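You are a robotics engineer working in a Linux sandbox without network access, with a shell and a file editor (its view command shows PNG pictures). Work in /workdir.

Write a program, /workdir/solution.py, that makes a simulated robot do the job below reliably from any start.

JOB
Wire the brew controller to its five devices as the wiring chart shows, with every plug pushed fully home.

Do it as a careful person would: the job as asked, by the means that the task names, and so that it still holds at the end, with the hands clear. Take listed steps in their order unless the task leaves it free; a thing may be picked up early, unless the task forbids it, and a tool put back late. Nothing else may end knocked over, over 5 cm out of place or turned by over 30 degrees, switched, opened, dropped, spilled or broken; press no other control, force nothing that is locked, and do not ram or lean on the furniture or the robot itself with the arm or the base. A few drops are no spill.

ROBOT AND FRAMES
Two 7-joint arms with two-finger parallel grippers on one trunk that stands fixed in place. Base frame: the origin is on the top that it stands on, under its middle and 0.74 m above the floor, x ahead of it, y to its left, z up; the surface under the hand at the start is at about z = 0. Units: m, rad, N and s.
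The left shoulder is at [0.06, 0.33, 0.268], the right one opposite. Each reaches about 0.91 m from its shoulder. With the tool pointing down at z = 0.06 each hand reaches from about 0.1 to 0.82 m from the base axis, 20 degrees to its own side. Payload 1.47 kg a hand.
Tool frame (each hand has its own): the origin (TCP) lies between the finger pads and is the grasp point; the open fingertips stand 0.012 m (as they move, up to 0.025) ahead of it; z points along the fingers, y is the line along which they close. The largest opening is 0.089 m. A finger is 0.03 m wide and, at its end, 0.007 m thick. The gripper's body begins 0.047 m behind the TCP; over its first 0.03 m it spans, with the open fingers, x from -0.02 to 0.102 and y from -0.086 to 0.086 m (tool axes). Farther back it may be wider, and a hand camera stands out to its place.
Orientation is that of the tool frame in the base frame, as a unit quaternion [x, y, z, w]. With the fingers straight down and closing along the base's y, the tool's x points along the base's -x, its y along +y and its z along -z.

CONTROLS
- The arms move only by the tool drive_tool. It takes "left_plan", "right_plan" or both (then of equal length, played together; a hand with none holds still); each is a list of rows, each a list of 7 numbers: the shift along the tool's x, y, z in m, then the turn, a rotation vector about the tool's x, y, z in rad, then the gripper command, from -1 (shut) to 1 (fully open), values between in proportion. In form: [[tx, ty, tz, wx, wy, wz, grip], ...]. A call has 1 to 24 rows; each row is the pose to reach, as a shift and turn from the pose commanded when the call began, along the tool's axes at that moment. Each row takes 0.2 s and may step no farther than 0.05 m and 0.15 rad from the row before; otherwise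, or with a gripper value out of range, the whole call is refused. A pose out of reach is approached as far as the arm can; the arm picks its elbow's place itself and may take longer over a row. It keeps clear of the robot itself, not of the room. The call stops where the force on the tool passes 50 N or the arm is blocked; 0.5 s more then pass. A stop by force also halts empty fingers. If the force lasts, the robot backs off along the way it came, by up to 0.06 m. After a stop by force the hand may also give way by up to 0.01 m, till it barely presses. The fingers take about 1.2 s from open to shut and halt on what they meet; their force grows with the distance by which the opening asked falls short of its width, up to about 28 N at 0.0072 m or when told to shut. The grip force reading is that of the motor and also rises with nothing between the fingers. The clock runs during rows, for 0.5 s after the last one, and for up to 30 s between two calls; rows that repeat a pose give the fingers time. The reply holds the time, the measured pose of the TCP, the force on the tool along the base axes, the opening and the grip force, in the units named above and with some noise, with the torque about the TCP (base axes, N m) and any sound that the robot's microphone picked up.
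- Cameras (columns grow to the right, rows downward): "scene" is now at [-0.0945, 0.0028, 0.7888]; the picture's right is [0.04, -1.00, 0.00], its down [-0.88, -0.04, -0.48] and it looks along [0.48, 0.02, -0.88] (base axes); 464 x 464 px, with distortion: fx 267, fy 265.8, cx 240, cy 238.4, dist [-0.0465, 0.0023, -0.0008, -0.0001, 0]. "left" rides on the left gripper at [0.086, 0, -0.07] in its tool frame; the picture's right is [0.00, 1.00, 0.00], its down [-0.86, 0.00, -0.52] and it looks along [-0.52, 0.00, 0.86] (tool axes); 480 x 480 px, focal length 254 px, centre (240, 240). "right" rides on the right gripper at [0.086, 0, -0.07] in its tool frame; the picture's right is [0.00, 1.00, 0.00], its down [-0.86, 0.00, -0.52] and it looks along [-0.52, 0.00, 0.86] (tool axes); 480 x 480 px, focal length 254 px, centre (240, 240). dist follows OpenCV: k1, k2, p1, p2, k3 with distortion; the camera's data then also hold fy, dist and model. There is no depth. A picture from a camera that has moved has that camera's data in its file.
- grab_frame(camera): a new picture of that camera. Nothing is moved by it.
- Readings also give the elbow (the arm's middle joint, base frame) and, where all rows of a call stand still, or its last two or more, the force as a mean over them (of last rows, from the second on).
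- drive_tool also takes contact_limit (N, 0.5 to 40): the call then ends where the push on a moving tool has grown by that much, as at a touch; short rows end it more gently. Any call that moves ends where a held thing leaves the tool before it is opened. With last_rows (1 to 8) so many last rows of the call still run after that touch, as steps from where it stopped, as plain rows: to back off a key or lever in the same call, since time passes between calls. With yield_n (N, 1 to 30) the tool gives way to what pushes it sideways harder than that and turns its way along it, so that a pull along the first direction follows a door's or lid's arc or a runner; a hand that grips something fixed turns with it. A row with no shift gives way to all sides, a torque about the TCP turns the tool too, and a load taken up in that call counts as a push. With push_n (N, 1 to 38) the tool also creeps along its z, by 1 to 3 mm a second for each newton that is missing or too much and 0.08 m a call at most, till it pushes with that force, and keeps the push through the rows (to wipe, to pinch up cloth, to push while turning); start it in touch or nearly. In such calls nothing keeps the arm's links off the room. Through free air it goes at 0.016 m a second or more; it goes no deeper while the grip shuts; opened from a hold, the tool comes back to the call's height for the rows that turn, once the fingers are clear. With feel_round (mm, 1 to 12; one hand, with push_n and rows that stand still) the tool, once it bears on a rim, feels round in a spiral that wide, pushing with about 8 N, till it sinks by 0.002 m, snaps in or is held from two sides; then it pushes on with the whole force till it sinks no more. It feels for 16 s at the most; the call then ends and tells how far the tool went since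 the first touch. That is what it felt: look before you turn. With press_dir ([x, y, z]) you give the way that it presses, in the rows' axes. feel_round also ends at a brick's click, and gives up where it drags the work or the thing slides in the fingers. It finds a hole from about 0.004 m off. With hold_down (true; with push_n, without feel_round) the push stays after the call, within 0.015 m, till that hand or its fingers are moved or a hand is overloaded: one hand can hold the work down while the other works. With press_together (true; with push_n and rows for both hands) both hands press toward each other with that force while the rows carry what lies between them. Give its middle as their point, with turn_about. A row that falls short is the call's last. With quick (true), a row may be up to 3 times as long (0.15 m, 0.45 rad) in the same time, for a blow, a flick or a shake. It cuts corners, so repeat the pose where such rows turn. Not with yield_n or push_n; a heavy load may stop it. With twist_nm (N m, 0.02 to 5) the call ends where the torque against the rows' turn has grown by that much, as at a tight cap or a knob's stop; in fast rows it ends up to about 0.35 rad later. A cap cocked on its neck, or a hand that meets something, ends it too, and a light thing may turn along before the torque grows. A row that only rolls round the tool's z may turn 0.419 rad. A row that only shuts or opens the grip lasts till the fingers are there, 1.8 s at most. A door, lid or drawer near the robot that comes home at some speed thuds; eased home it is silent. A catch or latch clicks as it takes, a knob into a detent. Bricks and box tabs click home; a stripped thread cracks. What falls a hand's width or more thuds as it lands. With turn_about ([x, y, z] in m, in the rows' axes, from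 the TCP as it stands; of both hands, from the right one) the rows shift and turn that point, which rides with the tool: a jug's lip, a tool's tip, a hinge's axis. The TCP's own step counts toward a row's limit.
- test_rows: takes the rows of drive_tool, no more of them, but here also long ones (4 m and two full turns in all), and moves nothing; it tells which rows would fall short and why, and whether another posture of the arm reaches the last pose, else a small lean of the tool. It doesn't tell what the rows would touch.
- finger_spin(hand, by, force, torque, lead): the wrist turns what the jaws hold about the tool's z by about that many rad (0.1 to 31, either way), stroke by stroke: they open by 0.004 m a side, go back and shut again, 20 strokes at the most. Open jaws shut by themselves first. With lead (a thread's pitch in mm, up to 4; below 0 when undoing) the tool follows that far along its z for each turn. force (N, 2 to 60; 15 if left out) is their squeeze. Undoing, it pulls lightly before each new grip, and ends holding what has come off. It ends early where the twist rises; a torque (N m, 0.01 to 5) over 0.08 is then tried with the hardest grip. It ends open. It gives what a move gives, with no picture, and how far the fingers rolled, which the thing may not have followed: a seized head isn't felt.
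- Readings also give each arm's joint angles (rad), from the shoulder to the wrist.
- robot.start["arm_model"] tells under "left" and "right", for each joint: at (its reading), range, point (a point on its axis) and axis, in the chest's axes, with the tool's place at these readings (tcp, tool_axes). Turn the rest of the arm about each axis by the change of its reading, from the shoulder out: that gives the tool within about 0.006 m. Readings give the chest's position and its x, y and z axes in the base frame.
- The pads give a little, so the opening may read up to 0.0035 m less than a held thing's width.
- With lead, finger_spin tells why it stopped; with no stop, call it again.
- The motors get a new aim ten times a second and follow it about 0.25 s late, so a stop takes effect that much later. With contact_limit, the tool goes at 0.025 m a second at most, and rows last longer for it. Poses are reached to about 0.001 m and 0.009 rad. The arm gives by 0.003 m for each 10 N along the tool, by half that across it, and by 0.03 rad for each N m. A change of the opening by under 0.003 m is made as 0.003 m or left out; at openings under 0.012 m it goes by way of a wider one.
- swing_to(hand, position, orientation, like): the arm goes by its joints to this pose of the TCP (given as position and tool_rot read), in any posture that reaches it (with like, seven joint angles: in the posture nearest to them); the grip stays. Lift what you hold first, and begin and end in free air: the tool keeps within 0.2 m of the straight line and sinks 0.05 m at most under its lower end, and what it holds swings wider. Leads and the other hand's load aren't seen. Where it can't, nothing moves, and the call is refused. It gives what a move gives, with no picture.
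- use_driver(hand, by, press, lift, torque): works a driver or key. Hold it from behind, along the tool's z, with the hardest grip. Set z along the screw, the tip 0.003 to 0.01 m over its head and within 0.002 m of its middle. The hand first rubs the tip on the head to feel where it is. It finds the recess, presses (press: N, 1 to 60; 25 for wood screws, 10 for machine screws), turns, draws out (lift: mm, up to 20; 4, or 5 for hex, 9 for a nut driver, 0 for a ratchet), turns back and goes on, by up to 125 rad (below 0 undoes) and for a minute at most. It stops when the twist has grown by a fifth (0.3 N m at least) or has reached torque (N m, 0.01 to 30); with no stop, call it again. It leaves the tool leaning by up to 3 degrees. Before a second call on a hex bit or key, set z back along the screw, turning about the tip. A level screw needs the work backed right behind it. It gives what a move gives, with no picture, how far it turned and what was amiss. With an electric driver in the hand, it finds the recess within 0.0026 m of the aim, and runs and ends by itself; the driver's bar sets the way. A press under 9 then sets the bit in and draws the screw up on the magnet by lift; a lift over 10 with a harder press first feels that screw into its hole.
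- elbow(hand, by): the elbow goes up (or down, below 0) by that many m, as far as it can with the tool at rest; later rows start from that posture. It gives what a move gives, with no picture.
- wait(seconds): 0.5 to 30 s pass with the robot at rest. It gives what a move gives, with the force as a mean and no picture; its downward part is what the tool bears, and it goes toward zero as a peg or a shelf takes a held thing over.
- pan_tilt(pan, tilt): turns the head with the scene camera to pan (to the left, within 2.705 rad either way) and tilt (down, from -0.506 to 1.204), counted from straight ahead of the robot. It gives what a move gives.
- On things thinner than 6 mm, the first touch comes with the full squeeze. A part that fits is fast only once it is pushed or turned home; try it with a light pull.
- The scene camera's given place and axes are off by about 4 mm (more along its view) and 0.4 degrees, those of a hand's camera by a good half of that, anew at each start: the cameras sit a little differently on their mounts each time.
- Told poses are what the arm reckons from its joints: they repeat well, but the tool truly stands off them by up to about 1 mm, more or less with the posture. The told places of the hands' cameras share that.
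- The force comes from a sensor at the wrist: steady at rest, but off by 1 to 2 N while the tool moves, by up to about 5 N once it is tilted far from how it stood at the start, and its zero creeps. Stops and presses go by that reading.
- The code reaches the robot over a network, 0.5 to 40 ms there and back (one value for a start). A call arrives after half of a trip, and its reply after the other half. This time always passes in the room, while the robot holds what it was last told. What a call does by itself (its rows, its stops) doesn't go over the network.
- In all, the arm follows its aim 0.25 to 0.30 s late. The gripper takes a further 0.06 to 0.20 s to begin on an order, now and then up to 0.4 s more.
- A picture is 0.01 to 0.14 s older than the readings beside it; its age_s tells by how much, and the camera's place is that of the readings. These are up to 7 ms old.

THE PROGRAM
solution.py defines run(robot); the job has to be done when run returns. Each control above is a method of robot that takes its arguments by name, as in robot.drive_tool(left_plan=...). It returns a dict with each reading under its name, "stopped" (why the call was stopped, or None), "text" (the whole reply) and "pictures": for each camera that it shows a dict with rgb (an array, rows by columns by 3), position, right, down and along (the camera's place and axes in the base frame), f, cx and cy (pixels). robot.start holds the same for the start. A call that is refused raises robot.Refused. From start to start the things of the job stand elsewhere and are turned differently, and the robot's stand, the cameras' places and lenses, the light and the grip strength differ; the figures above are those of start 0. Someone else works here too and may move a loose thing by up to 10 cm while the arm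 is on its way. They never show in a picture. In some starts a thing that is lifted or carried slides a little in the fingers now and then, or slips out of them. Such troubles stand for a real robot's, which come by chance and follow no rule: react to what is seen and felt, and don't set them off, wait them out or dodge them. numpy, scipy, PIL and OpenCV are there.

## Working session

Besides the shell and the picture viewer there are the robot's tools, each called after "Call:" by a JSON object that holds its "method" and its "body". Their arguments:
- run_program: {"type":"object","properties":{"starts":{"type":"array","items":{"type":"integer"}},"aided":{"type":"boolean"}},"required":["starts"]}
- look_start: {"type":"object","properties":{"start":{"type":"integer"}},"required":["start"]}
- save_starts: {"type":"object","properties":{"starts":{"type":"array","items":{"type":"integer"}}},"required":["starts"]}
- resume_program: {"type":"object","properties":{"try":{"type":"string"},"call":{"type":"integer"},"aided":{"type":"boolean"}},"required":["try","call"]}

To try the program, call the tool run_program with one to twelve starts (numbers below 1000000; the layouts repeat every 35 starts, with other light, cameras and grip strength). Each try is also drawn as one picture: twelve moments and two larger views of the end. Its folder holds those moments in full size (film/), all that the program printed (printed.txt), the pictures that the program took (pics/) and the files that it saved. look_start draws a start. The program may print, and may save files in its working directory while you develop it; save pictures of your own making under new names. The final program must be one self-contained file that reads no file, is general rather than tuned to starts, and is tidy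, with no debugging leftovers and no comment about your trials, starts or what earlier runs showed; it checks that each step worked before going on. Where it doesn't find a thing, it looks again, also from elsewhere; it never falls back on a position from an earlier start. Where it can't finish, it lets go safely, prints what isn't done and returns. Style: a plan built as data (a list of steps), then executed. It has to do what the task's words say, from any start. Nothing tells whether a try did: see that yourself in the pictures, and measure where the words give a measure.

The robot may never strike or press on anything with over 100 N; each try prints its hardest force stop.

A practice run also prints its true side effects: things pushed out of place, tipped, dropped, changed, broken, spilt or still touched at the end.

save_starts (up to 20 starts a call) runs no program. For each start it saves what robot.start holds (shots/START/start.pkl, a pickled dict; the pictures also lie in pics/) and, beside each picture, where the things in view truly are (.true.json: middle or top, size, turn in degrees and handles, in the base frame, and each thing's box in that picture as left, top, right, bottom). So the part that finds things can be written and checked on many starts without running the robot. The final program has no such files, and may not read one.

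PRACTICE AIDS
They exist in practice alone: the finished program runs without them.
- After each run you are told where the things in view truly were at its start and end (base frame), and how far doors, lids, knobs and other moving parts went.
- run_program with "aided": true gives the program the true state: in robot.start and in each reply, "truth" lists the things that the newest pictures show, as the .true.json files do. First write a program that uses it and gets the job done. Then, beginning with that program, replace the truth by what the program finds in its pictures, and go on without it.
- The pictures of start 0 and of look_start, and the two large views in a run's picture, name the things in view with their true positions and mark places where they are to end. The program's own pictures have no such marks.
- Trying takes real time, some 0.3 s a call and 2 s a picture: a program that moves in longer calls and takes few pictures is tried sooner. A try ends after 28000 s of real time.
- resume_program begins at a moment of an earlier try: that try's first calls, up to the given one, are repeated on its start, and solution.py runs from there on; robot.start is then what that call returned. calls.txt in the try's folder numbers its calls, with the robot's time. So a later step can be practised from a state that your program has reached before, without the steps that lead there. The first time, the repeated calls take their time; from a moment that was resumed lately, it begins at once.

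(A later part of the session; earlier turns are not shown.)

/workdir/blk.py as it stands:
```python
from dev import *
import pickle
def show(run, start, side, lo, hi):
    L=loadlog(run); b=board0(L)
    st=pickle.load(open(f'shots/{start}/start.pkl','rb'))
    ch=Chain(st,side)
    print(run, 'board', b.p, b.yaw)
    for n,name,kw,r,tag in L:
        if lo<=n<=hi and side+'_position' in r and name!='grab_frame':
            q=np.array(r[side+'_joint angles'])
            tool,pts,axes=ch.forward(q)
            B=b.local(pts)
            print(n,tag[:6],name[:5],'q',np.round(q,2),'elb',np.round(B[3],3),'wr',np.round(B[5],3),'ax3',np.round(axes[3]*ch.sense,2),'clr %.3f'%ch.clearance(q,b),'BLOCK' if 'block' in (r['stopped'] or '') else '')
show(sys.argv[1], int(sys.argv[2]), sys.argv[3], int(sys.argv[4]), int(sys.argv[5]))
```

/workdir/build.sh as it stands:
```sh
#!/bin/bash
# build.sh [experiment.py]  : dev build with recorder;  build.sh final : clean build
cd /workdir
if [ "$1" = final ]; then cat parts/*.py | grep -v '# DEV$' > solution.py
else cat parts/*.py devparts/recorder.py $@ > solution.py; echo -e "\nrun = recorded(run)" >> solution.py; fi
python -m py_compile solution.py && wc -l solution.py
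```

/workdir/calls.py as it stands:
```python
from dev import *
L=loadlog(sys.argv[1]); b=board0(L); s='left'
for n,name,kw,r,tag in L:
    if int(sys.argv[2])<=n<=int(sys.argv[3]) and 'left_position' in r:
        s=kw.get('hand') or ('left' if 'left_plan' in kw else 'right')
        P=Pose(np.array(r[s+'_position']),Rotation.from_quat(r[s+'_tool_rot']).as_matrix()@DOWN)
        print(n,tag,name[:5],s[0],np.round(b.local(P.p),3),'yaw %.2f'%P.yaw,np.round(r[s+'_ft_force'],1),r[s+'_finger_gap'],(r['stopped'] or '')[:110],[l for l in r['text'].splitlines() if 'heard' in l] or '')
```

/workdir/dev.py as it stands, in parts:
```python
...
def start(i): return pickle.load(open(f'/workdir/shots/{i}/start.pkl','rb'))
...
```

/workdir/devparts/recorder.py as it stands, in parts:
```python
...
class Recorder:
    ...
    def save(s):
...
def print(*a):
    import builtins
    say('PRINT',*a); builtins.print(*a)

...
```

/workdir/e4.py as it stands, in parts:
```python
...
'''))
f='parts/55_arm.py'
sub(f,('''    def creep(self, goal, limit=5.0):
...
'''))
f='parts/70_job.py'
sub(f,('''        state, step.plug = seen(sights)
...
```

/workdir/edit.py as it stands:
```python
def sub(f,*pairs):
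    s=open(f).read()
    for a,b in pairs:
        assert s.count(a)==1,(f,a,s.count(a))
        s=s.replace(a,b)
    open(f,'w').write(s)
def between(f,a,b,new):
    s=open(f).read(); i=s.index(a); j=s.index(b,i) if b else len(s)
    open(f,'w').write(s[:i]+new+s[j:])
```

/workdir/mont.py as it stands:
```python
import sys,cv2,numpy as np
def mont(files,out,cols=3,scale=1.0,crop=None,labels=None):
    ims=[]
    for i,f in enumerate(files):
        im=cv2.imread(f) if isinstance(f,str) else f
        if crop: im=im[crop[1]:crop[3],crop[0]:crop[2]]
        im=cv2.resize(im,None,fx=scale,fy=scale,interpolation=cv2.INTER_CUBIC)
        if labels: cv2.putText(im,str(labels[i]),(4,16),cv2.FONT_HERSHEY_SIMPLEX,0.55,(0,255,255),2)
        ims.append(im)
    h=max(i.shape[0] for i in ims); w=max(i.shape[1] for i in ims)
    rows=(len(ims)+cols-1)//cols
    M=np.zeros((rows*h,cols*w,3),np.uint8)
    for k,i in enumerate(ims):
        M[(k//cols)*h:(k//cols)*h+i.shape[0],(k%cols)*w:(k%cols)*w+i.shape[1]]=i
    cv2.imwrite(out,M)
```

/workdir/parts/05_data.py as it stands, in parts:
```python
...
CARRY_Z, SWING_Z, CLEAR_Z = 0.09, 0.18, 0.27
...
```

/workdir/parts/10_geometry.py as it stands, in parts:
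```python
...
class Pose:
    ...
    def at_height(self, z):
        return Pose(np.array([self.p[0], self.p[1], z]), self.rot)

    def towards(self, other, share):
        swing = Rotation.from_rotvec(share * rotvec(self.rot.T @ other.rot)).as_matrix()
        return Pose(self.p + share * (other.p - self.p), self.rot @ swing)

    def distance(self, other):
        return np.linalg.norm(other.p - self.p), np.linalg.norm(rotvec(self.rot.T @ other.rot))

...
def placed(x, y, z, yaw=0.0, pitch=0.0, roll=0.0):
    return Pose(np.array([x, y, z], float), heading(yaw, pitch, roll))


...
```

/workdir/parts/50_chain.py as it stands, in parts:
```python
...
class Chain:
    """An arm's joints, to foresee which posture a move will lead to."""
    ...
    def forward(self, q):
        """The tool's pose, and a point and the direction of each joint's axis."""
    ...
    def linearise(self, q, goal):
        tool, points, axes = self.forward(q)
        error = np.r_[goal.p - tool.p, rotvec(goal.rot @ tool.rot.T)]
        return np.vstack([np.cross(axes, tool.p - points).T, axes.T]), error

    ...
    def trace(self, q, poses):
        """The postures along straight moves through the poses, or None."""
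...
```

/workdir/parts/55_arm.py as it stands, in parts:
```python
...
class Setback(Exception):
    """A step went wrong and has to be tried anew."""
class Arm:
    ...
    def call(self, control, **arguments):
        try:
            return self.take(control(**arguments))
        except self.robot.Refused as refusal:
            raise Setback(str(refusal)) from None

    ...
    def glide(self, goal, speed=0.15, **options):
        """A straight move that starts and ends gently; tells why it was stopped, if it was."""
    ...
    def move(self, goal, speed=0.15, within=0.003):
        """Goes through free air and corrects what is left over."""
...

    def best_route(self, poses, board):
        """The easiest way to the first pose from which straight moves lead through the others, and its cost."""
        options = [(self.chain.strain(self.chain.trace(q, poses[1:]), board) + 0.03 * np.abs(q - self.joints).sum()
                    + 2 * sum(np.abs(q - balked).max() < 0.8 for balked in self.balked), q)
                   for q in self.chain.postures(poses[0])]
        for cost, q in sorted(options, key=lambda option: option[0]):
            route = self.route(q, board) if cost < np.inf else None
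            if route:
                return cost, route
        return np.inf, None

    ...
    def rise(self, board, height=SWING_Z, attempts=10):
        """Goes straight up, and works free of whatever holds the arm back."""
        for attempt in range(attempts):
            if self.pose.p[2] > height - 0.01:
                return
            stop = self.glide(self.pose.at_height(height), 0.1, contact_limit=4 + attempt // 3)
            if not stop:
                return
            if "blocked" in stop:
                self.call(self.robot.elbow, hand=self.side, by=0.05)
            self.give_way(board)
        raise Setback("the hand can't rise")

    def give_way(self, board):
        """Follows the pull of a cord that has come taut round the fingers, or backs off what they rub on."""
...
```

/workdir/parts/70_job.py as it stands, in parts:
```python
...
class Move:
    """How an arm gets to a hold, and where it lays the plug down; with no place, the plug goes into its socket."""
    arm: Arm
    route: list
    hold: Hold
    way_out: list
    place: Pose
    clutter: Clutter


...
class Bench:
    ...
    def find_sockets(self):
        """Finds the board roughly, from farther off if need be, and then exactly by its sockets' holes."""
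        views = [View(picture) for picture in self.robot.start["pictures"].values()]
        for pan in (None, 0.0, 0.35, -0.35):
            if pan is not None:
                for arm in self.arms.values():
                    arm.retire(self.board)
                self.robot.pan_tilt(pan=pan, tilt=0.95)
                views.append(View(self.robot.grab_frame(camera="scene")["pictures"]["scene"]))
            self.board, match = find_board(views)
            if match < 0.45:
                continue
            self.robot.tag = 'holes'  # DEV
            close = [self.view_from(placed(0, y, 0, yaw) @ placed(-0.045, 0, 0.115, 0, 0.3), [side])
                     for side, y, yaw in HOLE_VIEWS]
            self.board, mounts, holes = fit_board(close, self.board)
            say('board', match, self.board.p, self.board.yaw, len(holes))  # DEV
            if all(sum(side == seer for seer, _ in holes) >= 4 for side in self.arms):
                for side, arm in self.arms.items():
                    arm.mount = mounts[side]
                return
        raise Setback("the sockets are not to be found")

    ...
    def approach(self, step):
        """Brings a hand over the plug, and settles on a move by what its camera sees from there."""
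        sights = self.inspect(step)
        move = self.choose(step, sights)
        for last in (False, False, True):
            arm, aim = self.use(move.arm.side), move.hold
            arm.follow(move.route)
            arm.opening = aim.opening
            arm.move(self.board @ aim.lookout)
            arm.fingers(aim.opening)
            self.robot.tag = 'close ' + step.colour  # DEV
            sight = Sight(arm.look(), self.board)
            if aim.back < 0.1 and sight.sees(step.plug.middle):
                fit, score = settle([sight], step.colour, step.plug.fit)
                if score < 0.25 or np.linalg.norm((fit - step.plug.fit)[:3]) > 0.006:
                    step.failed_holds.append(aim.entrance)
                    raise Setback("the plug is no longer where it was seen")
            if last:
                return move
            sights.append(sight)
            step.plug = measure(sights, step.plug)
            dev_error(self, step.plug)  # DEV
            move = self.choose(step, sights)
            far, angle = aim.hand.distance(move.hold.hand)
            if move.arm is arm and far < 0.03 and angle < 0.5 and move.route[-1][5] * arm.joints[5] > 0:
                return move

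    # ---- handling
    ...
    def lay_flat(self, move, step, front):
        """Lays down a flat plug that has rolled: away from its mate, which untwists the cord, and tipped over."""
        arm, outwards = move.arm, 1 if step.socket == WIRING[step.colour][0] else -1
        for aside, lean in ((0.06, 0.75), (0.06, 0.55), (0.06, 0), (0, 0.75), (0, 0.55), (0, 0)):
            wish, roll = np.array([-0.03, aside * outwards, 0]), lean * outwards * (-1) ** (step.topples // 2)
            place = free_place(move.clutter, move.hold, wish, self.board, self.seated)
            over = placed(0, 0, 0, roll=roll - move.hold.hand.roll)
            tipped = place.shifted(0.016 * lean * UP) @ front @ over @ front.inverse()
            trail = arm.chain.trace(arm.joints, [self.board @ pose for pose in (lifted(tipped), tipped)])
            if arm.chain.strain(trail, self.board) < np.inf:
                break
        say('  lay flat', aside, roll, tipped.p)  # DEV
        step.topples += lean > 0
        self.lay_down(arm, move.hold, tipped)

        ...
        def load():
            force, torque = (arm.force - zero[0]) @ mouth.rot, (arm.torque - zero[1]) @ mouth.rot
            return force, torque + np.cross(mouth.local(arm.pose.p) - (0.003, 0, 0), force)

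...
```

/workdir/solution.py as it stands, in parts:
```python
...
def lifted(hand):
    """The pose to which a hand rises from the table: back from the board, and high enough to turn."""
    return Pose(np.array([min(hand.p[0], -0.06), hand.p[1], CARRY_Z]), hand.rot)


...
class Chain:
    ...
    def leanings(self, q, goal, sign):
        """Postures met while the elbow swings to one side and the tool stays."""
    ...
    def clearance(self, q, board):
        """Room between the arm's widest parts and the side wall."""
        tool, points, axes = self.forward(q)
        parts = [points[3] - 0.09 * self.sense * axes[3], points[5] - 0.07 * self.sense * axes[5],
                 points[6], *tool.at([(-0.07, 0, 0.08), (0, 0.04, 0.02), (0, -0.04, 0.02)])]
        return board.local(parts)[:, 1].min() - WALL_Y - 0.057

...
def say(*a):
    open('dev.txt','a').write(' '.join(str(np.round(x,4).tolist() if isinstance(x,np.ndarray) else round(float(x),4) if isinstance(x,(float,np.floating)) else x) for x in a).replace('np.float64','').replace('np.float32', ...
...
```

```bash
cd /workdir && cat > blk3.py <<'EOF'
from dev import *
import pickle,os
st=pickle.load(open('shots/0/start.pkl','rb'))
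ch=Chain(st,'right')
X=[]
for d in ['runs/047_start203','runs/045_start203','runs/020_start10','runs/030_start80','runs/030_start71','runs/030_start75','runs/030_start84','runs/026_start45']:
    L=pickle.load(open(d+'/log.pkl','rb'))
    last=None
    for n,name,kw,r,tag in L:
        if 'right_position' not in r: continue
        q=np.array(r['right_joint angles'])
        if name=='drive_tool' and 'right_plan' in kw and last is not None:
            q0,t0=last
            goal=ch.forward(q)[0]
            far,ang=ch.forward(q0)[0].distance(goal)
            tr=ch.trace(q0,[goal])
            if tr is not None and not r['stopped']:
                qp=tr[-1]; qm=(q0+q)/2
                jac=ch.linearise(qp,goal)[0]; null=np.linalg.svd(jac)[2][-1]; null*=np.sign(null[2])
                dz=(ch.forward(qp+0.01*null)[1][3,2]-ch.forward(qp)[1][3,2])/0.01
                dy=(ch.forward(qp+0.01*null)[1][3,1]-ch.forward(qp)[1][3,1])/0.01
                X.append((null@(q-qp),r['clock']-t0,far,len(kw['right_plan']),dz,dy,*null,*qm,'contact_limit' in kw))
        last=q,r['clock']
X=np.array(X); np.save('tmp/drift.npy',X)
print(len(X))
big=X[np.argsort(-np.abs(X[:,0]))[:40]]
for x in big: print('drift %.2f dt %.1f far %.3f rows %d dz %.3f dy %.3f'%tuple(x[:6]),np.round(x[6:13],2),np.round(x[13:20],2),x[20])
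print('small moves'); 
S=X[X[:,2]<0.002]; print(len(S),np.abs(S[:,0]).max(),np.abs(S[:,0]).mean())
EOF
timeout 570 python blk3.py | cut -c1-230
```

```text
1237
drift -1.12 dt 4.6 far 0.081 rows 11 dz -0.015 dy 0.034 [-0.22 -0.13  0.44  0.01  0.71 -0.02 -0.48] [ 0.3  -0.4   0.52  2.94 -0.3   0.47 -1.63] 1.0
drift 0.85 dt 3.1 far 0.036 rows 8 dz 0.129 dy -0.009 [-0.07  0.5   0.31 -0.08 -0.51  0.25  0.56] [-0.88 -1.04  1.68  2.38 -2.63 -0.81  0.75] 1.0
drift 0.55 dt 3.0 far 0.041 rows 8 dz 0.108 dy -0.019 [-0.09  0.44  0.31 -0.07 -0.56  0.18  0.6 ] [-0.93 -0.97  1.64  2.42 -2.7  -0.71  0.76] 1.0
drift 0.22 dt 2.4 far 0.045 rows 4 dz 0.076 dy -0.014 [-0.22  0.34  0.39 -0.03 -0.57  0.07  0.6 ] [-1.14 -1.03  2.07  2.15 -3.03 -0.87  1.12] 1.0
drift -0.17 dt 10.3 far 0.241 rows 13 dz 0.072 dy -0.101 [ 0.39 -0.38  0.02 -0.06 -0.53  0.16  0.63] [ 2.29  0.77 -1.87  2.47 -2.54 -0.6   0.4 ] 1.0
drift -0.17 dt 3.8 far 0.040 rows 7 dz 0.044 dy -0.045 [ 0.08 -0.28  0.15 -0.08 -0.61  0.1   0.71] [ 2.09  0.53 -1.7   2.42 -2.65 -0.72  0.43] 0.0
drift -0.16 dt 9.8 far 0.230 rows 12 dz 0.107 dy -0.069 [ 0.12  0.49  0.3  -0.02 -0.51  0.05  0.62] [-1.12 -1.1   1.7   2.14 -2.96 -0.95  0.73] 1.0
drift 0.14 dt 2.6 far 0.049 rows 4 dz 0.074 dy -0.016 [-0.19  0.32  0.36 -0.04 -0.59  0.08  0.62] [-1.19 -1.08  2.01  2.18 -2.97 -0.8   0.98] 1.0
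drift -0.11 dt 2.9 far 0.060 rows 4 dz -0.008 dy 0.088 [-0.46 -0.33  0.48 -0.01  0.53  0.04 -0.4 ] [-0.77  0.13  1.2   2.5  -0.22  0.59 -2.11] 1.0
drift -0.11 dt 8.8 far 0.207 rows 11 dz 0.097 dy -0.134 [ 0.29  0.6   0.08  0.06 -0.53 -0.35  0.39] [-1.45 -0.75  1.56  2.09  0.84  1.19  2.86] 1.0
drift -0.11 dt 1.0 far 0.030 rows 2 dz -0.005 dy -0.035 [-0.65  0.08  0.7  -0.01 -0.23  0.02  0.16] [ 0.36  0.22  0.41  1.98 -0.1   0.96 -2.1 ] 0.0
drift 0.11 dt 8.4 far 0.192 rows 13 dz -0.016 dy -0.065 [-0.6   0.16  0.67 -0.01 -0.33  0.03  0.24] [-0.02  0.15  0.74  2.27 -0.19  1.04 -1.95] 1.0
drift -0.10 dt 4.2 far 0.082 rows 11 dz -0.001 dy -0.047 [-0.65  0.01  0.62 -0.   -0.36  0.01  0.26] [ 0.46  0.19  0.04  2.32 -0.01  0.63 -2.8 ] 1.0
drift -0.10 dt 1.3 far 0.029 rows 1 dz -0.054 dy 0.120 [-0.54 -0.29  0.5  -0.04  0.44  0.21 -0.36] [-0.4  -0.67  0.7   2.69  0.48  1.05 -2.89] 0.0
drift 0.09 dt 8.5 far 0.197 rows 13 dz -0.016 dy -0.065 [-0.6   0.16  0.67 -0.01 -0.32  0.03  0.24] [-0.02  0.13  0.73  2.28 -0.17  1.05 -1.96] 1.0
drift -0.09 dt 9.9 far 0.229 rows 12 dz -0.008 dy 0.059 [-0.72 -0.1   0.63 -0.01  0.21  0.03 -0.18] [-0.08 -0.05  0.44  2.34 -0.02  0.85 -2.34] 1.0
drift -0.09 dt 3.3 far 0.065 rows 4 dz -0.022 dy 0.078 [-0.54 -0.25  0.53 -0.01  0.49  0.02 -0.36] [-0.64 -0.18  1.07  2.48 -0.13  0.55 -2.27] 1.0
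drift -0.07 dt 9.9 far 0.233 rows 12 dz -0.029 dy 0.078 [-0.69 -0.24  0.55  0.01  0.26 -0.03 -0.3 ] [ 0.1  -0.15  0.71  2.4  -0.31  1.22 -1.45] 1.0
drift 0.07 dt 1.6 far 0.024 rows 2 dz 0.055 dy -0.028 [-0.07  0.28  0.19 -0.13 -0.62  0.18  0.67] [-0.91 -0.81  1.63  2.65 -2.31 -0.38  0.54] 1.0
drift -0.07 dt 2.3 far 0.042 rows 3 dz 0.000 dy -0.042 [-0.65 -0.    0.68  0.   -0.28 -0.    0.2 ] [ 0.7   0.25 -0.03  2.15  0.02  0.74 -2.51] 1.0
drift 0.06 dt 2.7 far 0.054 rows 4 dz -0.006 dy 0.031 [-0.58 -0.12  0.66 -0.02  0.37  0.04 -0.26] [-0.2  -0.16  1.01  2.86  0.36  0.4  -1.41] 1.0
drift -0.06 dt 3.1 far 0.040 rows 2 dz 0.018 dy -0.046 [-0.37 -0.12  0.66 -0.04 -0.52  0.09  0.36] [ 1.04  0.75 -0.52  1.34 -2.76 -1.15  0.36] 0.0
drift -0.06 dt 1.9 far 0.033 rows 3 dz -0.004 dy -0.052 [-0.62  0.03  0.64 -0.   -0.37  0.02  0.26] [ 0.52  0.34  0.13  2.07 -0.05  0.74 -2.46] 1.0
drift 0.06 dt 2.9 far 0.061 rows 4 dz -0.003 dy 0.046 [-0.65 -0.04  0.68 -0.    0.27  0.02 -0.2 ] [ 0.01 -0.13  0.28  2.74  0.07  0.52 -1.96] 1.0
drift -0.06 dt 4.2 far 0.083 rows 11 dz 0.072 dy -0.119 [-0.32  0.47  0.34  0.07 -0.55 -0.36  0.36] [-1.52 -0.56  1.72  2.42  0.81  0.81  2.15] 1.0
drift -0.05 dt 4.1 far 0.084 rows 11 dz -0.009 dy 0.042 [-0.55 -0.13  0.65 -0.03  0.42  0.07 -0.29] [-0.11 -0.38  0.82  2.86  0.45  0.62 -1.57] 1.0
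drift -0.05 dt 2.5 far 0.042 rows 2 dz -0.000 dy 0.018 [-0.7  -0.07  0.7  -0.    0.1   0.   -0.08] [-0.84 -0.13  1.22  2.4   0.16  0.8  -2.45] 0.0
drift 0.05 dt 8.9 far 0.210 rows 11 dz 0.000 dy -0.023 [-0.67 -0.    0.73  0.   -0.13  0.    0.09] [ 0.63  0.29 -0.01  1.86  0.    0.97 -2.53] 1.0
drift 0.05 dt 3.3 far 0.066 rows 4 dz -0.030 dy 0.088 [-0.48 -0.3   0.46 -0.02  0.55  0.05 -0.41] [-0.86 -0.3   1.3   2.47  0.13  0.55 -2.46] 1.0
drift -0.05 dt 1.9 far 0.034 rows 3 dz -0.003 dy -0.052 [-0.62  0.03  0.64 -0.01 -0.37  0.02  0.26] [ 0.53  0.34  0.12  2.07 -0.06  0.73 -2.45] 1.0
drift -0.05 dt 3.8 far 0.076 rows 10 dz -0.004 dy -0.027 [-0.69  0.1   0.68 -0.01 -0.15  0.07  0.12] [ 0.09 -0.02  0.76  2.55 -0.36  0.99 -1.32] 1.0
drift 0.05 dt 17.2 far 0.006 rows 3 dz -0.003 dy -0.058 [-0.6   0.03  0.65 -0.   -0.39  0.01  0.27] [ 0.5   0.43  0.12  1.97 -0.05  0.77 -2.5 ] 0.0
drift -0.05 dt 8.8 far 0.202 rows 13 dz -0.005 dy -0.048 [-0.6   0.05  0.66 -0.01 -0.37  0.02  0.25] [ 0.52  0.21  0.1   2.19 -0.04  0.75 -2.39] 1.0
drift 0.05 dt 17.2 far 0.005 rows 3 dz -0.003 dy -0.057 [-0.6   0.03  0.64 -0.   -0.39  0.02  0.27] [ 0.51  0.43  0.12  1.98 -0.07  0.75 -2.48] 0.0
drift -0.05 dt 3.4 far 0.067 rows 4 dz -0.018 dy 0.071 [-0.57 -0.22  0.56 -0.    0.45  0.01 -0.33] [-0.54 -0.17  0.98  2.48 -0.16  0.55 -2.25] 1.0
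drift -0.05 dt 4.1 far 0.082 rows 11 dz -0.012 dy -0.062 [-0.55  0.09  0.58 -0.02 -0.48  0.06  0.33] [ 0.42  0.45  0.3   1.95 -0.18  0.76 -2.65] 1.0
drift -0.05 dt 4.1 far 0.083 rows 11 dz -0.001 dy -0.051 [-0.62  0.01  0.6  -0.   -0.41  0.    0.29] [ 0.61  0.28  0.02  2.19 -0.01  0.67 -2.57] 1.0
drift -0.05 dt 6.6 far 0.151 rows 10 dz -0.000 dy -0.015 [-0.7   0.02  0.7  -0.   -0.08  0.    0.06] [ 0.08 -0.18  0.38  2.63  0.13  0.68 -2.55] 1.0
drift 0.05 dt 8.9 far 0.210 rows 11 dz -0.002 dy -0.037 [-0.6   0.03  0.74 -0.   -0.26  0.01  0.16] [ 0.6   0.45  0.14  1.64 -0.07  1.05 -2.38] 1.0
drift 0.04 dt 17.2 far 0.004 rows 3 dz -0.008 dy -0.058 [-0.52  0.05  0.63 -0.01 -0.48  0.03  0.3 ] [ 0.63  0.62  0.17  1.68 -0.11  0.87 -2.31] 0.0
small moves
817 0.004270085730667904 0.000798516106612784
```

```bash
cd /workdir && python blk.py runs/045_start203 203 right 160 176 | cut -c1-220; python blk.py runs/020_start10 10 right 478 496 | cut -c1-220; grep -n "choose" runs/045_start203/dev.txt | tail -8
```

```text
runs/045_start203 board [0.517 0.052 0.   ] -0.011999999999999946
160 side w drive q [-1.11 -0.69  1.1   2.19  0.55  1.6   2.88] elb [-0.486 -0.217  0.509] wr [-0.139 -0.263  0.498] ax3 [ 0.1   0.82 -0.57] clr 0.167 
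162 side w swing q [-0.96 -0.67  1.02  2.29  0.53  1.49  1.73] elb [-0.51  -0.231  0.515] wr [-0.161 -0.265  0.486] ax3 [ 0.05  0.85 -0.53] clr 0.150 
163 side w swing q [-0.83 -0.68  0.94  2.38  0.52  1.39  0.58] elb [-0.531 -0.242  0.516] wr [-0.183 -0.267  0.472] ax3 [ 0.01  0.86 -0.51] clr 0.162 
164 side w swing q [-0.7  -0.69  0.86  2.48  0.51  1.3  -0.59] elb [-0.551 -0.256  0.516] wr [-0.205 -0.271  0.458] ax3 [-0.03  0.88 -0.48] clr 0.158 
165 side w swing q [-0.68 -0.78  0.87  2.56  0.58  1.26 -1.83] elb [-0.57  -0.244  0.501] wr [-0.224 -0.27   0.443] ax3 [-0.01  0.84 -0.53] clr 0.159 
166 side w swing q [-0.43 -0.71  0.7   2.66  0.48  1.12 -2.9 ] elb [-0.585 -0.291  0.517] wr [-0.246 -0.282  0.427] ax3 [-0.12  0.9  -0.42] clr 0.126 
167 side w drive q [-0.38 -0.63  0.7   2.72  0.48  0.99 -2.87] elb [-0.572 -0.306  0.528] wr [-0.246 -0.286  0.397] ax3 [-0.2   0.9  -0.38] clr 0.111 
168 side w drive q [-0.38 -0.63  0.7   2.72  0.48  0.99 -2.87] elb [-0.571 -0.306  0.528] wr [-0.246 -0.286  0.397] ax3 [-0.2   0.9  -0.38] clr 0.111 
170 take drive q [ 0.28 -0.5   0.04  2.74  0.02  0.89 -2.5 ] elb [-0.542 -0.413  0.551] wr [-0.242 -0.314  0.397] ax3 [-0.31  0.95 -0.02] clr -0.000 BLOCK
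171 letgo drive q [ 0.28 -0.5   0.04  2.74  0.02  0.89 -2.5 ] elb [-0.542 -0.413  0.551] wr [-0.242 -0.314  0.397] ax3 [-0.31  0.95 -0.02] clr -0.000 
172 letgo drive q [ 0.3  -0.62  0.02  2.47  0.01  1.29 -2.49] elb [-0.575 -0.426  0.537] wr [-0.242 -0.315  0.517] ax3 [-0.31  0.95 -0.01] clr -0.013 
173 survey swing q [ 0.28  0.1  -0.02  1.85  0.06  1.43 -2.89] elb [-0.373 -0.364  0.554] wr [-0.039 -0.27   0.498] ax3 [-0.26  0.97 -0.  ] clr 0.047 
174 survey drive q [ 0.28  0.1  -0.02  1.85  0.06  1.43 -2.89] elb [-0.373 -0.365  0.554] wr [-0.04  -0.27   0.497] ax3 [-0.26  0.97 -0.  ] clr 0.047 
176 survey swing q [-0.1  -0.44  0.16  2.    0.08  1.6  -2.58] elb [-0.53  -0.372  0.555] wr [-0.189 -0.346  0.636] ax3 [-0.05  1.   -0.07] clr 0.036 
runs/020_start10 board [0.515 0.05  0.   ] -0.007999999999999945
478 side y swing q [-0.25 -0.38  0.74  2.19  0.44  1.18  0.64] elb [-0.513 -0.333  0.555] wr [-0.196 -0.185  0.517] ax3 [-0.43  0.87 -0.25] clr 0.087 
479 side y swing q [-0.41 -0.36  0.84  2.24  0.41  1.11 -0.45] elb [-0.502 -0.32   0.555] wr [-0.179 -0.2    0.487] ax3 [-0.38  0.89 -0.26] clr 0.098 
480 side y swing q [-0.57 -0.34  0.95  2.29  0.38  1.05 -1.54] elb [-0.487 -0.311  0.554] wr [-0.163 -0.218  0.457] ax3 [-0.33  0.9  -0.27] clr 0.106 
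481 side y swing q [-0.75 -0.32  1.07  2.33  0.33  0.99 -2.62] elb [-0.47  -0.304  0.554] wr [-0.149 -0.24   0.427] ax3 [-0.28  0.92 -0.27] clr 0.111 
482 side y drive q [-0.78 -0.24  1.14  2.39  0.29  0.87 -2.57] elb [-0.454 -0.315  0.558] wr [-0.15  -0.243  0.397] ax3 [-0.33  0.92 -0.22] clr 0.100 
483 side y drive q [-0.78 -0.24  1.14  2.39  0.29  0.87 -2.57] elb [-0.454 -0.315  0.558] wr [-0.151 -0.242  0.396] ax3 [-0.33  0.92 -0.22] clr 0.100 
485 take drive q [-0.9  -0.02  1.31  2.42  0.03  0.73 -2.34] elb [-0.408 -0.358  0.561] wr [-0.145 -0.245  0.357] ax3 [-0.4   0.92 -0.02] clr 0.058 
486 take drive q [-0.89 -0.02  1.3   2.42  0.04  0.73 -2.34] elb [-0.408 -0.357  0.561] wr [-0.146 -0.245  0.357] ax3 [-0.4   0.92 -0.02] clr 0.059 
487 take drive q [-0.63  0.33  1.    2.43 -0.51  0.59 -1.95] elb [-0.328 -0.418  0.537] wr [-0.128 -0.269  0.29 ] ax3 [-0.33  0.9   0.27] clr -0.001 
488 take drive q [-0.68  0.3   1.02  2.47 -0.49  0.56 -1.99] elb [-0.336 -0.419  0.54 ] wr [-0.136 -0.28   0.287] ax3 [-0.31  0.92  0.25] clr -0.003 
489 take drive q [-0.63  0.33  0.96  2.47 -0.55  0.55 -1.94] elb [-0.326 -0.421  0.535] wr [-0.133 -0.281  0.277] ax3 [-0.29  0.92  0.27] clr -0.005 
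490 take drive q [-0.63  0.33  0.97  2.47 -0.54  0.55 -1.94] elb [-0.327 -0.421  0.536] wr [-0.134 -0.281  0.277] ax3 [-0.29  0.92  0.27] clr -0.005 
491 take drive q [-0.63  0.33  0.97  2.47 -0.54  0.55 -1.94] elb [-0.327 -0.421  0.536] wr [-0.134 -0.281  0.277] ax3 [-0.29  0.92  0.27] clr -0.005 
492 take drive q [-0.6   0.31  1.    2.5  -0.53  0.53 -1.88] elb [-0.331 -0.412  0.539] wr [-0.149 -0.263  0.277] ax3 [-0.36  0.9   0.26] clr 0.006 
493 take drive q [-0.94 -0.05  1.4   2.5   0.08  0.65 -2.34] elb [-0.414 -0.348  0.561] wr [-0.168 -0.237  0.337] ax3 [-0.44  0.9  -0.05] clr 0.070 
494 carry drive q [-0.05  0.64  0.95  1.87 -0.63  0.98 -1.95] elb [-0.251 -0.349  0.485] wr [-0.091 -0.07   0.342] ax3 [-0.62  0.61  0.49] clr 0.094 
495 carry drive q [-0.01  0.71  0.89  1.84 -0.69  0.92 -1.94] elb [-0.236 -0.344  0.469] wr [-0.079 -0.072  0.311] ax3 [-0.58  0.64  0.51] clr 0.097 
496 carry drive q [-0.01  0.72  0.89  1.83 -0.68  0.95 -1.96] elb [-0.234 -0.343  0.467] wr [-0.076 -0.069  0.313] ax3 [-0.58  0.63  0.51] clr 0.099 
29:  choose 198 right cost 2.61 mess 0.00 cord 0.030 z 0.001     pitch 0.55 to [-0.198, -0.241]
31:  choose 205 right cost 2.42 mess 0.00 cord 0.030 z 0.001     pitch 0.55 to [-0.197, -0.24]
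35:  choose 241 right cost 1.54 mess 0.00 grip -0.020     pitch 0.55 to None
37:  choose 249 right cost 1.10 mess 0.00 grip -0.020     pitch 0.55 to None
41:  choose 287 right cost 3.31 mess 0.00 cord 0.030 z 0.001     pitch 0.55 to [-0.22, -0.217]
43:  choose 294 right cost 3.05 mess 0.00 cord 0.030 z 0.001     pitch 0.55 to [-0.224, -0.217]
47:  choose 336 right cost 3.82 mess 0.00 cord 0.030 z 0.001     pitch 0.30 to [-0.228, -0.206]
49:  choose 340 right cost 3.73 mess 0.00 cord 0.030 z 0.001     pitch 0.30 to [-0.233, -0.201]
```

```bash
cd /workdir && cat edit.py && cat mkresume2.sh && cat > e.py <<'EOF'
from edit import *
sub('parts/70_job.py','''    arm: Arm
    route: list
    hold: Hold
    way_out: list
''','''    arm: Arm
    route: list
    way: list
    strain: float
    hold: Hold
    way_out: list
''')
sub('parts/70_job.py','''            for arm in self.arms.values():
                strain, route = arm.best_route([self.board @ pose for pose in way], self.board)
                if cost + strain < least:
                    best, least = Move(arm, route, hold, way_out, place, clutter), cost + strain
''','''            way = [self.board @ pose for pose in way]
            for arm in self.arms.values():
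                strain, route = arm.best_route(way, self.board)
                if cost + strain < least:
                    best, least = Move(arm, route, way, strain, hold, way_out, place, clutter), cost + strain
''')
sub('parts/70_job.py','''            if move.arm is arm and far < 0.03 and angle < 0.5 and move.route[-1][5] * arm.joints[5] > 0:
                return move
''','''            say('  stay', far, angle, arm.strain_along(move.way[1:], self.board), move.strain)  # DEV
            near = move.arm is arm and far < 0.03 and angle < 0.5
            if near and arm.strain_along(move.way[1:], self.board) < move.strain + 0.5:
                return move
''')
sub('parts/70_job.py','''            trail = arm.chain.trace(arm.joints, [self.board @ pose for pose in (lifted(tipped), tipped)])
            if arm.chain.strain(trail, self.board) < np.inf:
''','''            if arm.strain_along([self.board @ pose for pose in (lifted(tipped), tipped)], self.board) < np.inf:
''')
sub('parts/55_arm.py','''    def best_route(self, poses, board):
''','''    def strain_along(self, poses, board):
        """What speaks against straight moves through the poses from the present posture."""
        return self.chain.strain(self.chain.trace(self.joints, poses), board)

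    def best_route(self, poses, board):
''')
sub('parts/55_arm.py','''                self.call(self.robot.elbow, hand=self.side, by=0.05)
            self.give_way(board)
        raise Setback("the hand can't rise")
''','''                self.tuck_in(board)
            self.give_way(board)
        raise Setback("the hand can't rise")

    def tuck_in(self, board):
        """Raises or lowers the elbow, whichever takes it away from the side wall."""
        leaned = [q for sign in (1, -1) for q in self.chain.leanings(self.joints, self.pose, sign)[:1]]
        freer = max(leaned, key=lambda q: self.chain.clearance(q, board), default=self.joints)
        now, then = (self.chain.forward(q)[1][3, 2] for q in (self.joints, freer))
        self.call(self.robot.elbow, hand=self.side, by=0.03 if then >= now else -0.03)
''')
EOF
python e.py; grep -n "Move(" -r parts devparts; history 2>/dev/null | tail -1; head -c 600 runs/047_start203/calls.txt; tail -30 runs/047_start203/solution.py
```

```text
def sub(f,*pairs):
    s=open(f).read()
    for a,b in pairs:
        assert s.count(a)==1,(f,a,s.count(a))
        s=s.replace(a,b)
    open(f,'w').write(s)
def between(f,a,b,new):
    s=open(f).read(); i=s.index(a); j=s.index(b,i) if b else len(s)
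    open(f,'w').write(s[:i]+new+s[j:])
#!/bin/bash
# mkresume2.sh TRY "[loose sockets]" "[picture numbers of a reference survey]" [extra.py] : resume in a try of a final build
cat > devparts/_resume.py <<F

_run0 = run
_Step0 = Step
def run(robot):
    import json, glob
    def fv(p):
        j = json.load(open(p[:-4] + '.json')); j['rgb'] = cv2.imread(p)[:, :, ::-1]
        v = View(j, p.split('_')[-1][:-4]); v.n = int(p.split('/')[-1].split('_')[0]); return v
    V = sorted([fv(p) for p in glob.glob('/workdir/runs/$1/pics/*.png')], key=lambda v: v.n)
    first = pickle.load(open('/workdir/shots/%s/start.pkl' % '$1'.split('start')[1], 'rb'))
    robot.start = {**first, **robot.start, 'pictures': first['pictures']}
    seated = [s for s in SOCKETS if s not in $2]
    global Step
    Step = lambda c, s: _Step0(c, s, HOME if s in seated else LOOSE, s in seated, s in seated)
    def fs(self):
        self.board, mounts, _ = fit_board([v for v in V if v.n > 0][:6], find_board([v for v in V if v.n == 0])[0])
        for s, a in self.arms.items(): a.mount = mounts[s]; a.opening = a.gap
        for v in V:
            if v.n in $3:
                v.remount(mounts[v.side]); sight = Sight(v, self.board, SOCKET_Z)
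                for step in self.plan:
                    if step.state == HOME and abs(SOCKETS[step.socket][0] - sight.eye[1]) < 0.1: step.portrait = portrait([sight], self.board, step.socket)
    Bench.find_sockets = fs
    _run0(robot)
F
./build.sh devparts/_resume.py $4
parts/70_job.py:201:                    best, least = Move(arm, route, hold, way_out, place, clutter), cost + strain
1 2.8 s swing_to
2 3.9 s swing_to
3 6.1 s swing_to
4 6.9 s drive_tool
5 6.9 s grab_frame
6 10.0 s drive_tool
7 11.8 s swing_to
8 13.4 s swing_to
9 14.2 s drive_tool
10 14.2 s grab_frame
11 17.4 s drive_tool
12 19.0 s swing_to
13 20.5 s swing_to
14 21.2 s drive_tool
15 21.3 s grab_frame
16 24.4 s drive_tool
17 26.2 s swing_to
18 27.7 s swing_to
19 29.2 s swing_to
20 30.0 s drive_tool
21 30.0 s grab_frame
22 33.2 s drive_tool
23 35.1 s swing_to
24 35.9 s drive_tool
25 35.9 s grab_frame
26 39.1 s drive_tool
27 41.0 s swing_to
28 41.8 s drive_tool
29 41.8 s grab_frame
30 45.2 s drive_tool
31 47.4 def dev_choice(bench,m,least):
    h=m.hold; g=h.plug.pose.local(h.hand.p)[0]
    say('  choose',bench.robot.n,m.arm.side,'cost %.2f mess %.2f'%(least,m.clutter.mess(h)),'cord %.3f z %.3f'%(h.back,h.hand.p[2]-FINGERTIP) if h.back else 'grip %.3f'%g,'tight'*(h.play<0.01),h.entry if any(h.entry) else '','BACKW'*h.backwards,'roll %.2f'%h.hand.rot[2,1] if abs(h.hand.rot[2,1])>0.1 else '','pitch %.2f'%h.plug.pose.pitch if h.plug.pose.pitch else '','to',m.place and np.round(m.place.p[:2],3).tolist())

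_run0 = run
_Step0 = Step
def run(robot):
    import json, glob
    def fv(p):
        j = json.load(open(p[:-4] + '.json')); j['rgb'] = cv2.imread(p)[:, :, ::-1]
        v = View(j, p.split('_')[-1][:-4]); v.n = int(p.split('/')[-1].split('_')[0]); return v
    V = sorted([fv(p) for p in glob.glob('/workdir/runs/041_start203/pics/*.png')], key=lambda v: v.n)
    first = pickle.load(open('/workdir/shots/%s/start.pkl' % '041_start203'.split('start')[1], 'rb'))
    robot.start = {**first, **robot.start, 'pictures': first['pictures']}
    seated = [s for s in SOCKETS if s not in ['FAN']]
    global Step
    Step = lambda c, s: _Step0(c, s, HOME if s in seated else LOOSE, s in seated, s in seated)
    def fs(self):
        self.board, mounts, _ = fit_board([v for v in V if v.n > 0][:6], find_board([v for v in V if v.n == 0])[0])
        for s, a in self.arms.items(): a.mount = mounts[s]; a.opening = a.gap
        for v in V:
            if v.n in []:
                v.remount(mounts[v.side]); sight = Sight(v, self.board, SOCKET_Z)
                for step in self.plan:
                    if step.state == HOME and abs(SOCKETS[step.socket][0] - sight.eye[1]) < 0.1: step.portrait = portrait([sight], self.board, step.socket)
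    Bench.find_sockets = fs
    _run0(robot)
MOST_TRIES = 8

run = recorded(run)Traceback (most recent call last):
  File "/workdir/e.py", line 2, in <module>
    sub('parts/70_job.py','''    arm: Arm
    ~~~^^^^^^^^^^^^^^^^^^^^^^^^^^^^^^^^^^
        route: list
        ^^^^^^^^^^^
    ...<7 lines>...
        way_out: list
        ^^^^^^^^^^^^^
    ''')
    ^^^^
  File "/workdir/edit.py", line 3, in sub
    for a,b in pairs:
        ^^^
ValueError: too many values to unpack (expected 2)
```

```bash
cd /workdir && sed -i "s/^from edit import \*/import edit\ndef sub(f,a,b): edit.sub(f,(a,b))/" e.py && python e.py && ./mkresume2.sh 041_start203 "['FAN']" "[]" devparts/_few.py; for r in 043 044 045 046 047; do d=$(ls -d runs/${r}_*); python - <<EOF
import pickle
L=pickle.load(open('$d/log.pkl','rb'))
n=sum(1 for _ in open('$d/calls.txt'))
print('$d',n,L[-1][0],n-L[-1][0],L[0][3]['clock'])
EOF
done
```

```text
1788 solution.py
runs/043_start203 1028 331 697 1227.3
runs/044_start203 758 61 697 1227.3
runs/045_start203 1420 496 924 1652.4
runs/046_start203 1404 480 924 1652.4
runs/047_start203 1158 234 924 1652.4
```

Call:
{"method": "resume_program", "body": {"try": "041_start203", "call": 924}}

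```text
start 203: the program ran to its end; ended at 2185 s after 293 calls; force stops 0; side effects: none; picture: runs/048_start203/film.png
truly, at the start (base frame, m): red lead middle [0.246, 0.343, 0.003]; red plug middle [0.375, 0.312, 0.007], turned -118.0 degrees; red plug middle [0.343, 0.252, 0.007], turned -118.0 degrees; black lead middle [0.331, 0.212, 0.003]; black plug middle [0.467, 0.214, 0.007], turned -110.0 degrees; black plug middle [0.444, 0.151, 0.007], turned -110.0 degrees; blue lead middle [0.349, 0.03, 0.003]; blue plug middle [0.48, 0.066, 0.007], turned -89.0 degrees; blue plug middle [0.48, -0.002, 0.007], turned -89.0 degrees; white lead middle [0.24, -0.001, 0.004]; white plug middle [0.365, 0.047, 0.007], turned -82.0 degrees; white plug middle [0.371, -0.021, 0.007], turned -84.0 degrees; yellow lead middle [0.296, -0.177, 0.003]; yellow plug middle [0.396, -0.086, 0.007], turned -63.0 degrees; yellow plug middle [0.427, -0.147, 0.007], turned -63.0 degrees; airlock bell middle [0.355, 0.435, 0.019], turned -90.0 degrees
truly, at the end (base frame, m): red lead middle [0.376, 0.172, 0.02]; red plug middle [0.502, 0.228, 0.042], turned -90.0 degrees; red plug middle [0.501, 0.124, 0.041], turned -90.0 degrees; black lead middle [0.391, 0.208, 0.019]; black plug middle [0.501, 0.34, 0.042], turned -90.0 degrees; black plug middle [0.502, 0.087, 0.042], turned -90.0 degrees; blue lead middle [0.393, -0.113, 0.02]; blue plug middle [0.504, 0.013, 0.042], turned -90.0 degrees; blue plug middle [0.504, -0.252, 0.042], turned -90.0 degrees; white lead middle [0.38, -0.052, 0.031]; white plug middle [0.501, -0.024, 0.042], turned -90.0 degrees; white plug middle [0.501, -0.102, 0.042], turned -90.0 degrees; yellow lead middle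 [0.387, -0.066, 0.021]; yellow plug middle [0.504, 0.05, 0.042], turned -90.0 degrees; yellow plug middle [0.504, -0.182, 0.042], turned -90.0 degrees; airlock bell middle [0.355, 0.435, 0.019], turned -90.0 degrees
The white plug for FAN needs another try: the plug doesn't go home.
The white plug for FAN needs another try: the plug doesn't go home.
All ten plugs are home.
```

```bash
cd /workdir && cut -c1-200 runs/048_start203/dev.txt; python calls.py runs/048_start203 0 100000 | grep -c -i block; python blk.py runs/048_start203 203 right 0 10000 | awk '{for(i=1;i<=NF;i++) if($i=="clr") print $(i+1)}' | sort -n | head -5
```

```text
== 11 white FAN [-0.211, -0.2267] -0.78  unseen []
  choose 25 left cost 1.28 mess 0.00 grip -0.020     pitch 0.30 to None
  choose 31 right cost 1.37 mess 0.00 grip -0.015     pitch 0.55 to None
  stay 0.0019 0.015 1.5305 1.3664
  choose 38 right cost 1.29 mess 0.00 grip -0.015     pitch 0.55 to None
  stay 0.0002 0.005 1.2968 1.291
  gap 0.0212 [-0.0001, -0.0002, -0.0005]
  snag 45 [-0.2278, -0.2088, 0.1163] [0.1, -0.0001, 0.1]
SEATED 47 ['HEATER', 'controller HEAT', 'BATTERY', 'controller POWER', 'controller TEMP', 'TEMP', 'controller pH', 'pH', 'controller FAN']
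== 58 white FAN [-0.2101, -0.2267] -0.8  unseen []
  choose 77 left cost 1.75 mess 0.00 grip -0.014    roll 0.33 pitch 0.55 to None
  choose 82 left cost 1.66 mess 0.00 grip -0.014    roll 0.33 pitch 0.55 to None
  stay 0.0004 0.01 1.6539 1.6626
  gap 0.0141 [-0.0001, -0.0003, -0.0005]
SEATED 89 ['HEATER', 'controller HEAT', 'BATTERY', 'controller POWER', 'controller TEMP', 'TEMP', 'controller pH', 'pH', 'controller FAN']
== 100 white FAN [-0.2117, -0.2312] -0.97  unseen []
  choose 113 right cost 1.18 mess 0.00 grip -0.020    roll -0.33 pitch 0.30 to None
  choose 118 right cost 1.56 mess 0.00 grip -0.014    roll -0.33 pitch 0.55 to None
  stay 0.0027 0.01 1.8382 1.565
  gap 0.0185 [0.0003, 0.0002, 0.0001]
   touch [0.4, -0.3, 0.6] [0.1, -0.1, -0.1] [-1.8, -0.3, 0.1] 
   felt [2.1, -1.0, -2.8] [-1.1, 1.3, 0.1] [-11.1, -12.4, 5.8] 
   pushed [3.0, -0.6, -2.9] [0.0, 2.6, 0.3] [-38.7, -7.4, 3.4] 
PRINT The white plug for FAN needs another try: the plug doesn't go home.
== 163 white FAN [-0.2036, -0.228] -0.83  unseen []
  choose 182 right cost 1.41 mess 0.00 grip -0.020  (0.0, -0.012, 0.013)  roll -0.33 pitch 0.30 to None
  choose 186 right cost 1.32 mess 0.00 grip -0.020  (0.0, -0.012, 0.013)  roll -0.33 pitch 0.30 to None
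  stay 0.0006 0.0 0.8834 0.9288
  gap 0.0176 [0.0002, -0.0005, 0.0]
   touch [-0.5, 0.1, 0.5] [0.1, -0.3, -0.1] [-1.1, 0.1, 0.2] 
   felt [-0.5, 0.5, -0.1] [-0.3, 0.6, 0.3] [-10.1, 1.2, 2.8] 
PRINT The white plug for FAN needs another try: the plug doesn't go home.
== 220 white FAN [-0.2016, -0.2282] -0.81  unseen []
  choose 239 right cost 1.58 mess 0.02 grip -0.020  (0.0, 0.012, 0.013)  roll -0.33 pitch 0.30 to None
  choose 243 right cost 1.80 mess 0.02 grip -0.014  (0.0, 0.012, 0.013)  roll -0.33 pitch 0.55 to None
  stay 0.002 0.0 0.9472 1.3356
  gap 0.0172 [-0.0009, -0.0, -0.0007]
   touch [0.4, 0.3, -0.7] [0.2, -0.1, 0.0] [-0.9, -0.4, 0.0] 
   felt [2.5, -0.9, 2.5] [1.5, 4.0, -0.8] [-1.3, -0.1, 0.2] 
   pushed [10.1, -1.1, 3.3] [0.0, -2.5, -0.1] [-29.7, -0.8, 1.6] ['heard: snap']
SEATED 280 ['HEATER', 'controller HEAT', 'BATTERY', 'controller POWER', 'controller TEMP', 'TEMP', 'controller pH', 'pH', 'controller FAN', 'FAN']
seat 291 ('HEATER', 0.0005, 0.86) ('controller HEAT', 0.0005, 0.84) ('BATTERY', 0.0025, 0.75) ('controller POWER', -0.0005, 0.61) ('controller TEMP', 0.0035, 0.69) ('TEMP', 0.0005, 0.75) ('controller 
PRINT All ten plugs are home.
1
-0.002
0.018
0.023
0.023
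0.025
```

```bash
cd /workdir && python blk.py runs/048_start203 203 right 35 48 | cut -c1-200; cat > t.py <<'EOF'
from dev import *
L=pickle.load(open('runs/048_start203/log.pkl','rb')); st=start(203); ch=Chain(st,'right')
b=placed(0.517,0.052,0,-0.012)
Q={n:np.array(r['right_joint angles']) for n,name,kw,r,tag in L if 'right_position' in r}
print(ch.low,ch.high)
for q in ch.trace(Q[40],[ch.forward(Q[41])[0]]): print(np.round(q,2),round(ch.clearance(q,b),3))
print()
for q in ch.trace(Q[43],[ch.forward(Q[44])[0]]): print(np.round(q,2),round(ch.clearance(q,b),3))
for n,name,kw,r,tag in L:
    if n in (41,): print(r['text'])
EOF
python t.py
```

```text
runs/048_start203 board [0.517 0.052 0.   ] -0.011999999999999946
35 close  swing q [ 0.26 -0.64  0.36  2.71  0.25  1.05 -2.27] elb [-0.588 -0.406  0.532] wr [-0.294 -0.245  0.427] ax3 [-0.52  0.83 -0.21] clr 0.018 
36 close  drive q [ 0.27 -0.59  0.39  2.77  0.26  0.94 -2.26] elb [-0.575 -0.402  0.539] wr [-0.295 -0.245  0.397] ax3 [-0.55  0.81 -0.21] clr 0.023 
37 close  drive q [ 0.27 -0.59  0.39  2.77  0.26  0.94 -2.26] elb [-0.575 -0.402  0.539] wr [-0.295 -0.244  0.397] ax3 [-0.55  0.81 -0.21] clr 0.023 
39 take drive q [ 0.24 -0.62  0.67  2.93  0.14  0.64 -1.97] elb [-0.594 -0.39   0.53 ] wr [-0.346 -0.232  0.338] ax3 [-0.68  0.64 -0.36] clr 0.051 
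40 take drive q [ 0.24 -0.62  0.67  2.93  0.14  0.64 -1.97] elb [-0.594 -0.391  0.53 ] wr [-0.346 -0.232  0.338] ax3 [-0.68  0.64 -0.36] clr 0.050 
41 take drive q [ 0.34 -0.17  0.37  2.94 -0.74  0.32 -1.28] elb [-0.46  -0.37   0.565] wr [-0.303 -0.256  0.272] ax3 [-0.65  0.76 -0.06] clr 0.061 
42 take drive q [ 0.33 -0.17  0.38  2.94 -0.76  0.31 -1.27] elb [-0.46  -0.37   0.565] wr [-0.303 -0.257  0.272] ax3 [-0.65  0.76 -0.06] clr 0.061 
43 letgo drive q [ 0.33 -0.17  0.38  2.94 -0.76  0.31 -1.27] elb [-0.46  -0.37   0.565] wr [-0.303 -0.257  0.272] ax3 [-0.65  0.76 -0.06] clr 0.061 
44 letgo drive q [ 0.58 -0.56  0.26  2.92 -0.24  0.68 -1.71] elb [-0.552 -0.438  0.544] wr [-0.333 -0.244  0.35 ] ax3 [-0.71  0.69 -0.14] clr -0.002 BLOCK
45 letgo elbow q [ 0.19 -0.68  0.75  2.92  0.24  0.69 -2.06] elb [-0.612 -0.383  0.519] wr [-0.352 -0.227  0.342] ax3 [-0.65  0.62 -0.43] clr 0.059 
46 letgo drive q [ 0.19 -0.68  0.74  2.92  0.24  0.69 -2.06] elb [-0.611 -0.383  0.52 ] wr [-0.351 -0.227  0.343] ax3 [-0.65  0.63 -0.43] clr 0.059 
47 letgo drive q [ 0.18 -0.91  0.52  2.6   0.15  1.22 -2.19] elb [-0.656 -0.401  0.485] wr [-0.356 -0.22   0.494] ax3 [-0.46  0.8  -0.39] clr 0.025 
48 survey swing q [ 0.19  0.1   0.08  1.85  0.06  1.43 -2.89] elb [-0.372 -0.367  0.554] wr [-0.039 -0.271  0.497] ax3 [-0.26  0.96  0.01] clr 0.044 
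[-3.0243 -1.9946 -3.0243 -0.0224 -3.0243 -1.6281 -3.0243] [3.0243 2.0295 3.0243 3.1291 3.0243 3.0767 3.0243]
[ 0.24 -0.62  0.67  2.93  0.14  0.64 -1.97] 0.05
[ 0.18 -0.52  0.74  2.96  0.12  0.51 -1.92] 0.068
[ 0.07 -0.41  0.85  2.98  0.04  0.37 -1.84] 0.089
[-0.19 -0.3   1.07  2.98 -0.12  0.24 -1.71] 0.111

[ 0.33 -0.17  0.38  2.94 -0.76  0.31 -1.27] 0.061
[ 0.47 -0.32  0.32  2.96 -0.47  0.42 -1.51] 0.041
[ 0.56 -0.45  0.26  2.95 -0.34  0.56 -1.62] 0.016
[ 0.61 -0.55  0.22  2.92 -0.27  0.69 -1.69] -0.005
clock: 1723.0
left_position: [0.3887, 0.3987, 0.3908]
left_tool_rot: [-0.388, 0.922, -0.004, -0.006]
left_ft_force: [-0.1, 0.4, 0.2]
left_torque: [-0.05, 0.01, 0.01]
left_finger_gap: 0.0279
left_gripper_force: 0.0
left_joint angles: [-0.3, -0.447, 0.063, 1.998, 0.037, 1.599, -2.588]
left_elbow: [-0.0151, 0.3028, 0.555]
right_position: [0.2889, -0.1576, 0.0297]
right_tool_rot: [0.22, 0.964, -0.035, 0.145]
right_ft_force: [-0.2, 0.5, -0.2]
right_torque: [-0.15, -0.08, -0.03]
right_finger_gap: 0.0292
right_gripper_force: 0.1
right_joint angles: [0.339, -0.168, 0.374, 2.939, -0.737, 0.319, -1.281]
right_elbow: [0.0531, -0.3119, 0.565]
right joints allow a turn about the tool's z of: [3.316, -1.745]
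chest position: [0.0, -0.0001, 0.2679]
chest axes: [[1.0, 0.0, 0.0], [0.0, 1.0, 0.0], [0.0, 0.0, 1.0]]
head pan, tilt: [0.213, 1.044]
```

```bash
cd /workdir && cat > e.py <<'EOF'
import edit
edit.between('parts/55_arm.py','    def rise(self','    def tuck_in(','''    def rise(self, board, height=SWING_Z, attempts=10):
        """Goes straight up, keeps the elbow off the wall, and works free of whatever holds the arm back."""
        for attempt in range(attempts):
            if self.pose.p[2] > height - 0.01:
                return
            top = self.pose.at_height(height)
            share = self.free_share(top, board) if attempt < 2 else 1.0
            stop = self.glide(self.pose.towards(top, share), 0.1, contact_limit=4 + attempt // 3)
            if share == 1 and not stop:
                return
            if not stop or "blocked" in stop:
                self.tuck_in(board)
            if stop:
                self.give_way(board)
        raise Setback("the hand can't rise")

    def free_share(self, goal, board):
        """The share of a straight move that can be made before the elbow drifts to the side wall."""
        ahead = (self.chain.trace(self.joints, [goal]) or [])[1:]
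        tight = [index for index, q in enumerate(ahead) if self.chain.clearance(q, board) < 0.008]
        return tight[0] / len(ahead) if tight else 1.0

''')
EOF
python e.py && ./mkresume2.sh 041_start203 "['FAN']" "[]" devparts/_few.py
```

```text
1797 solution.py
```

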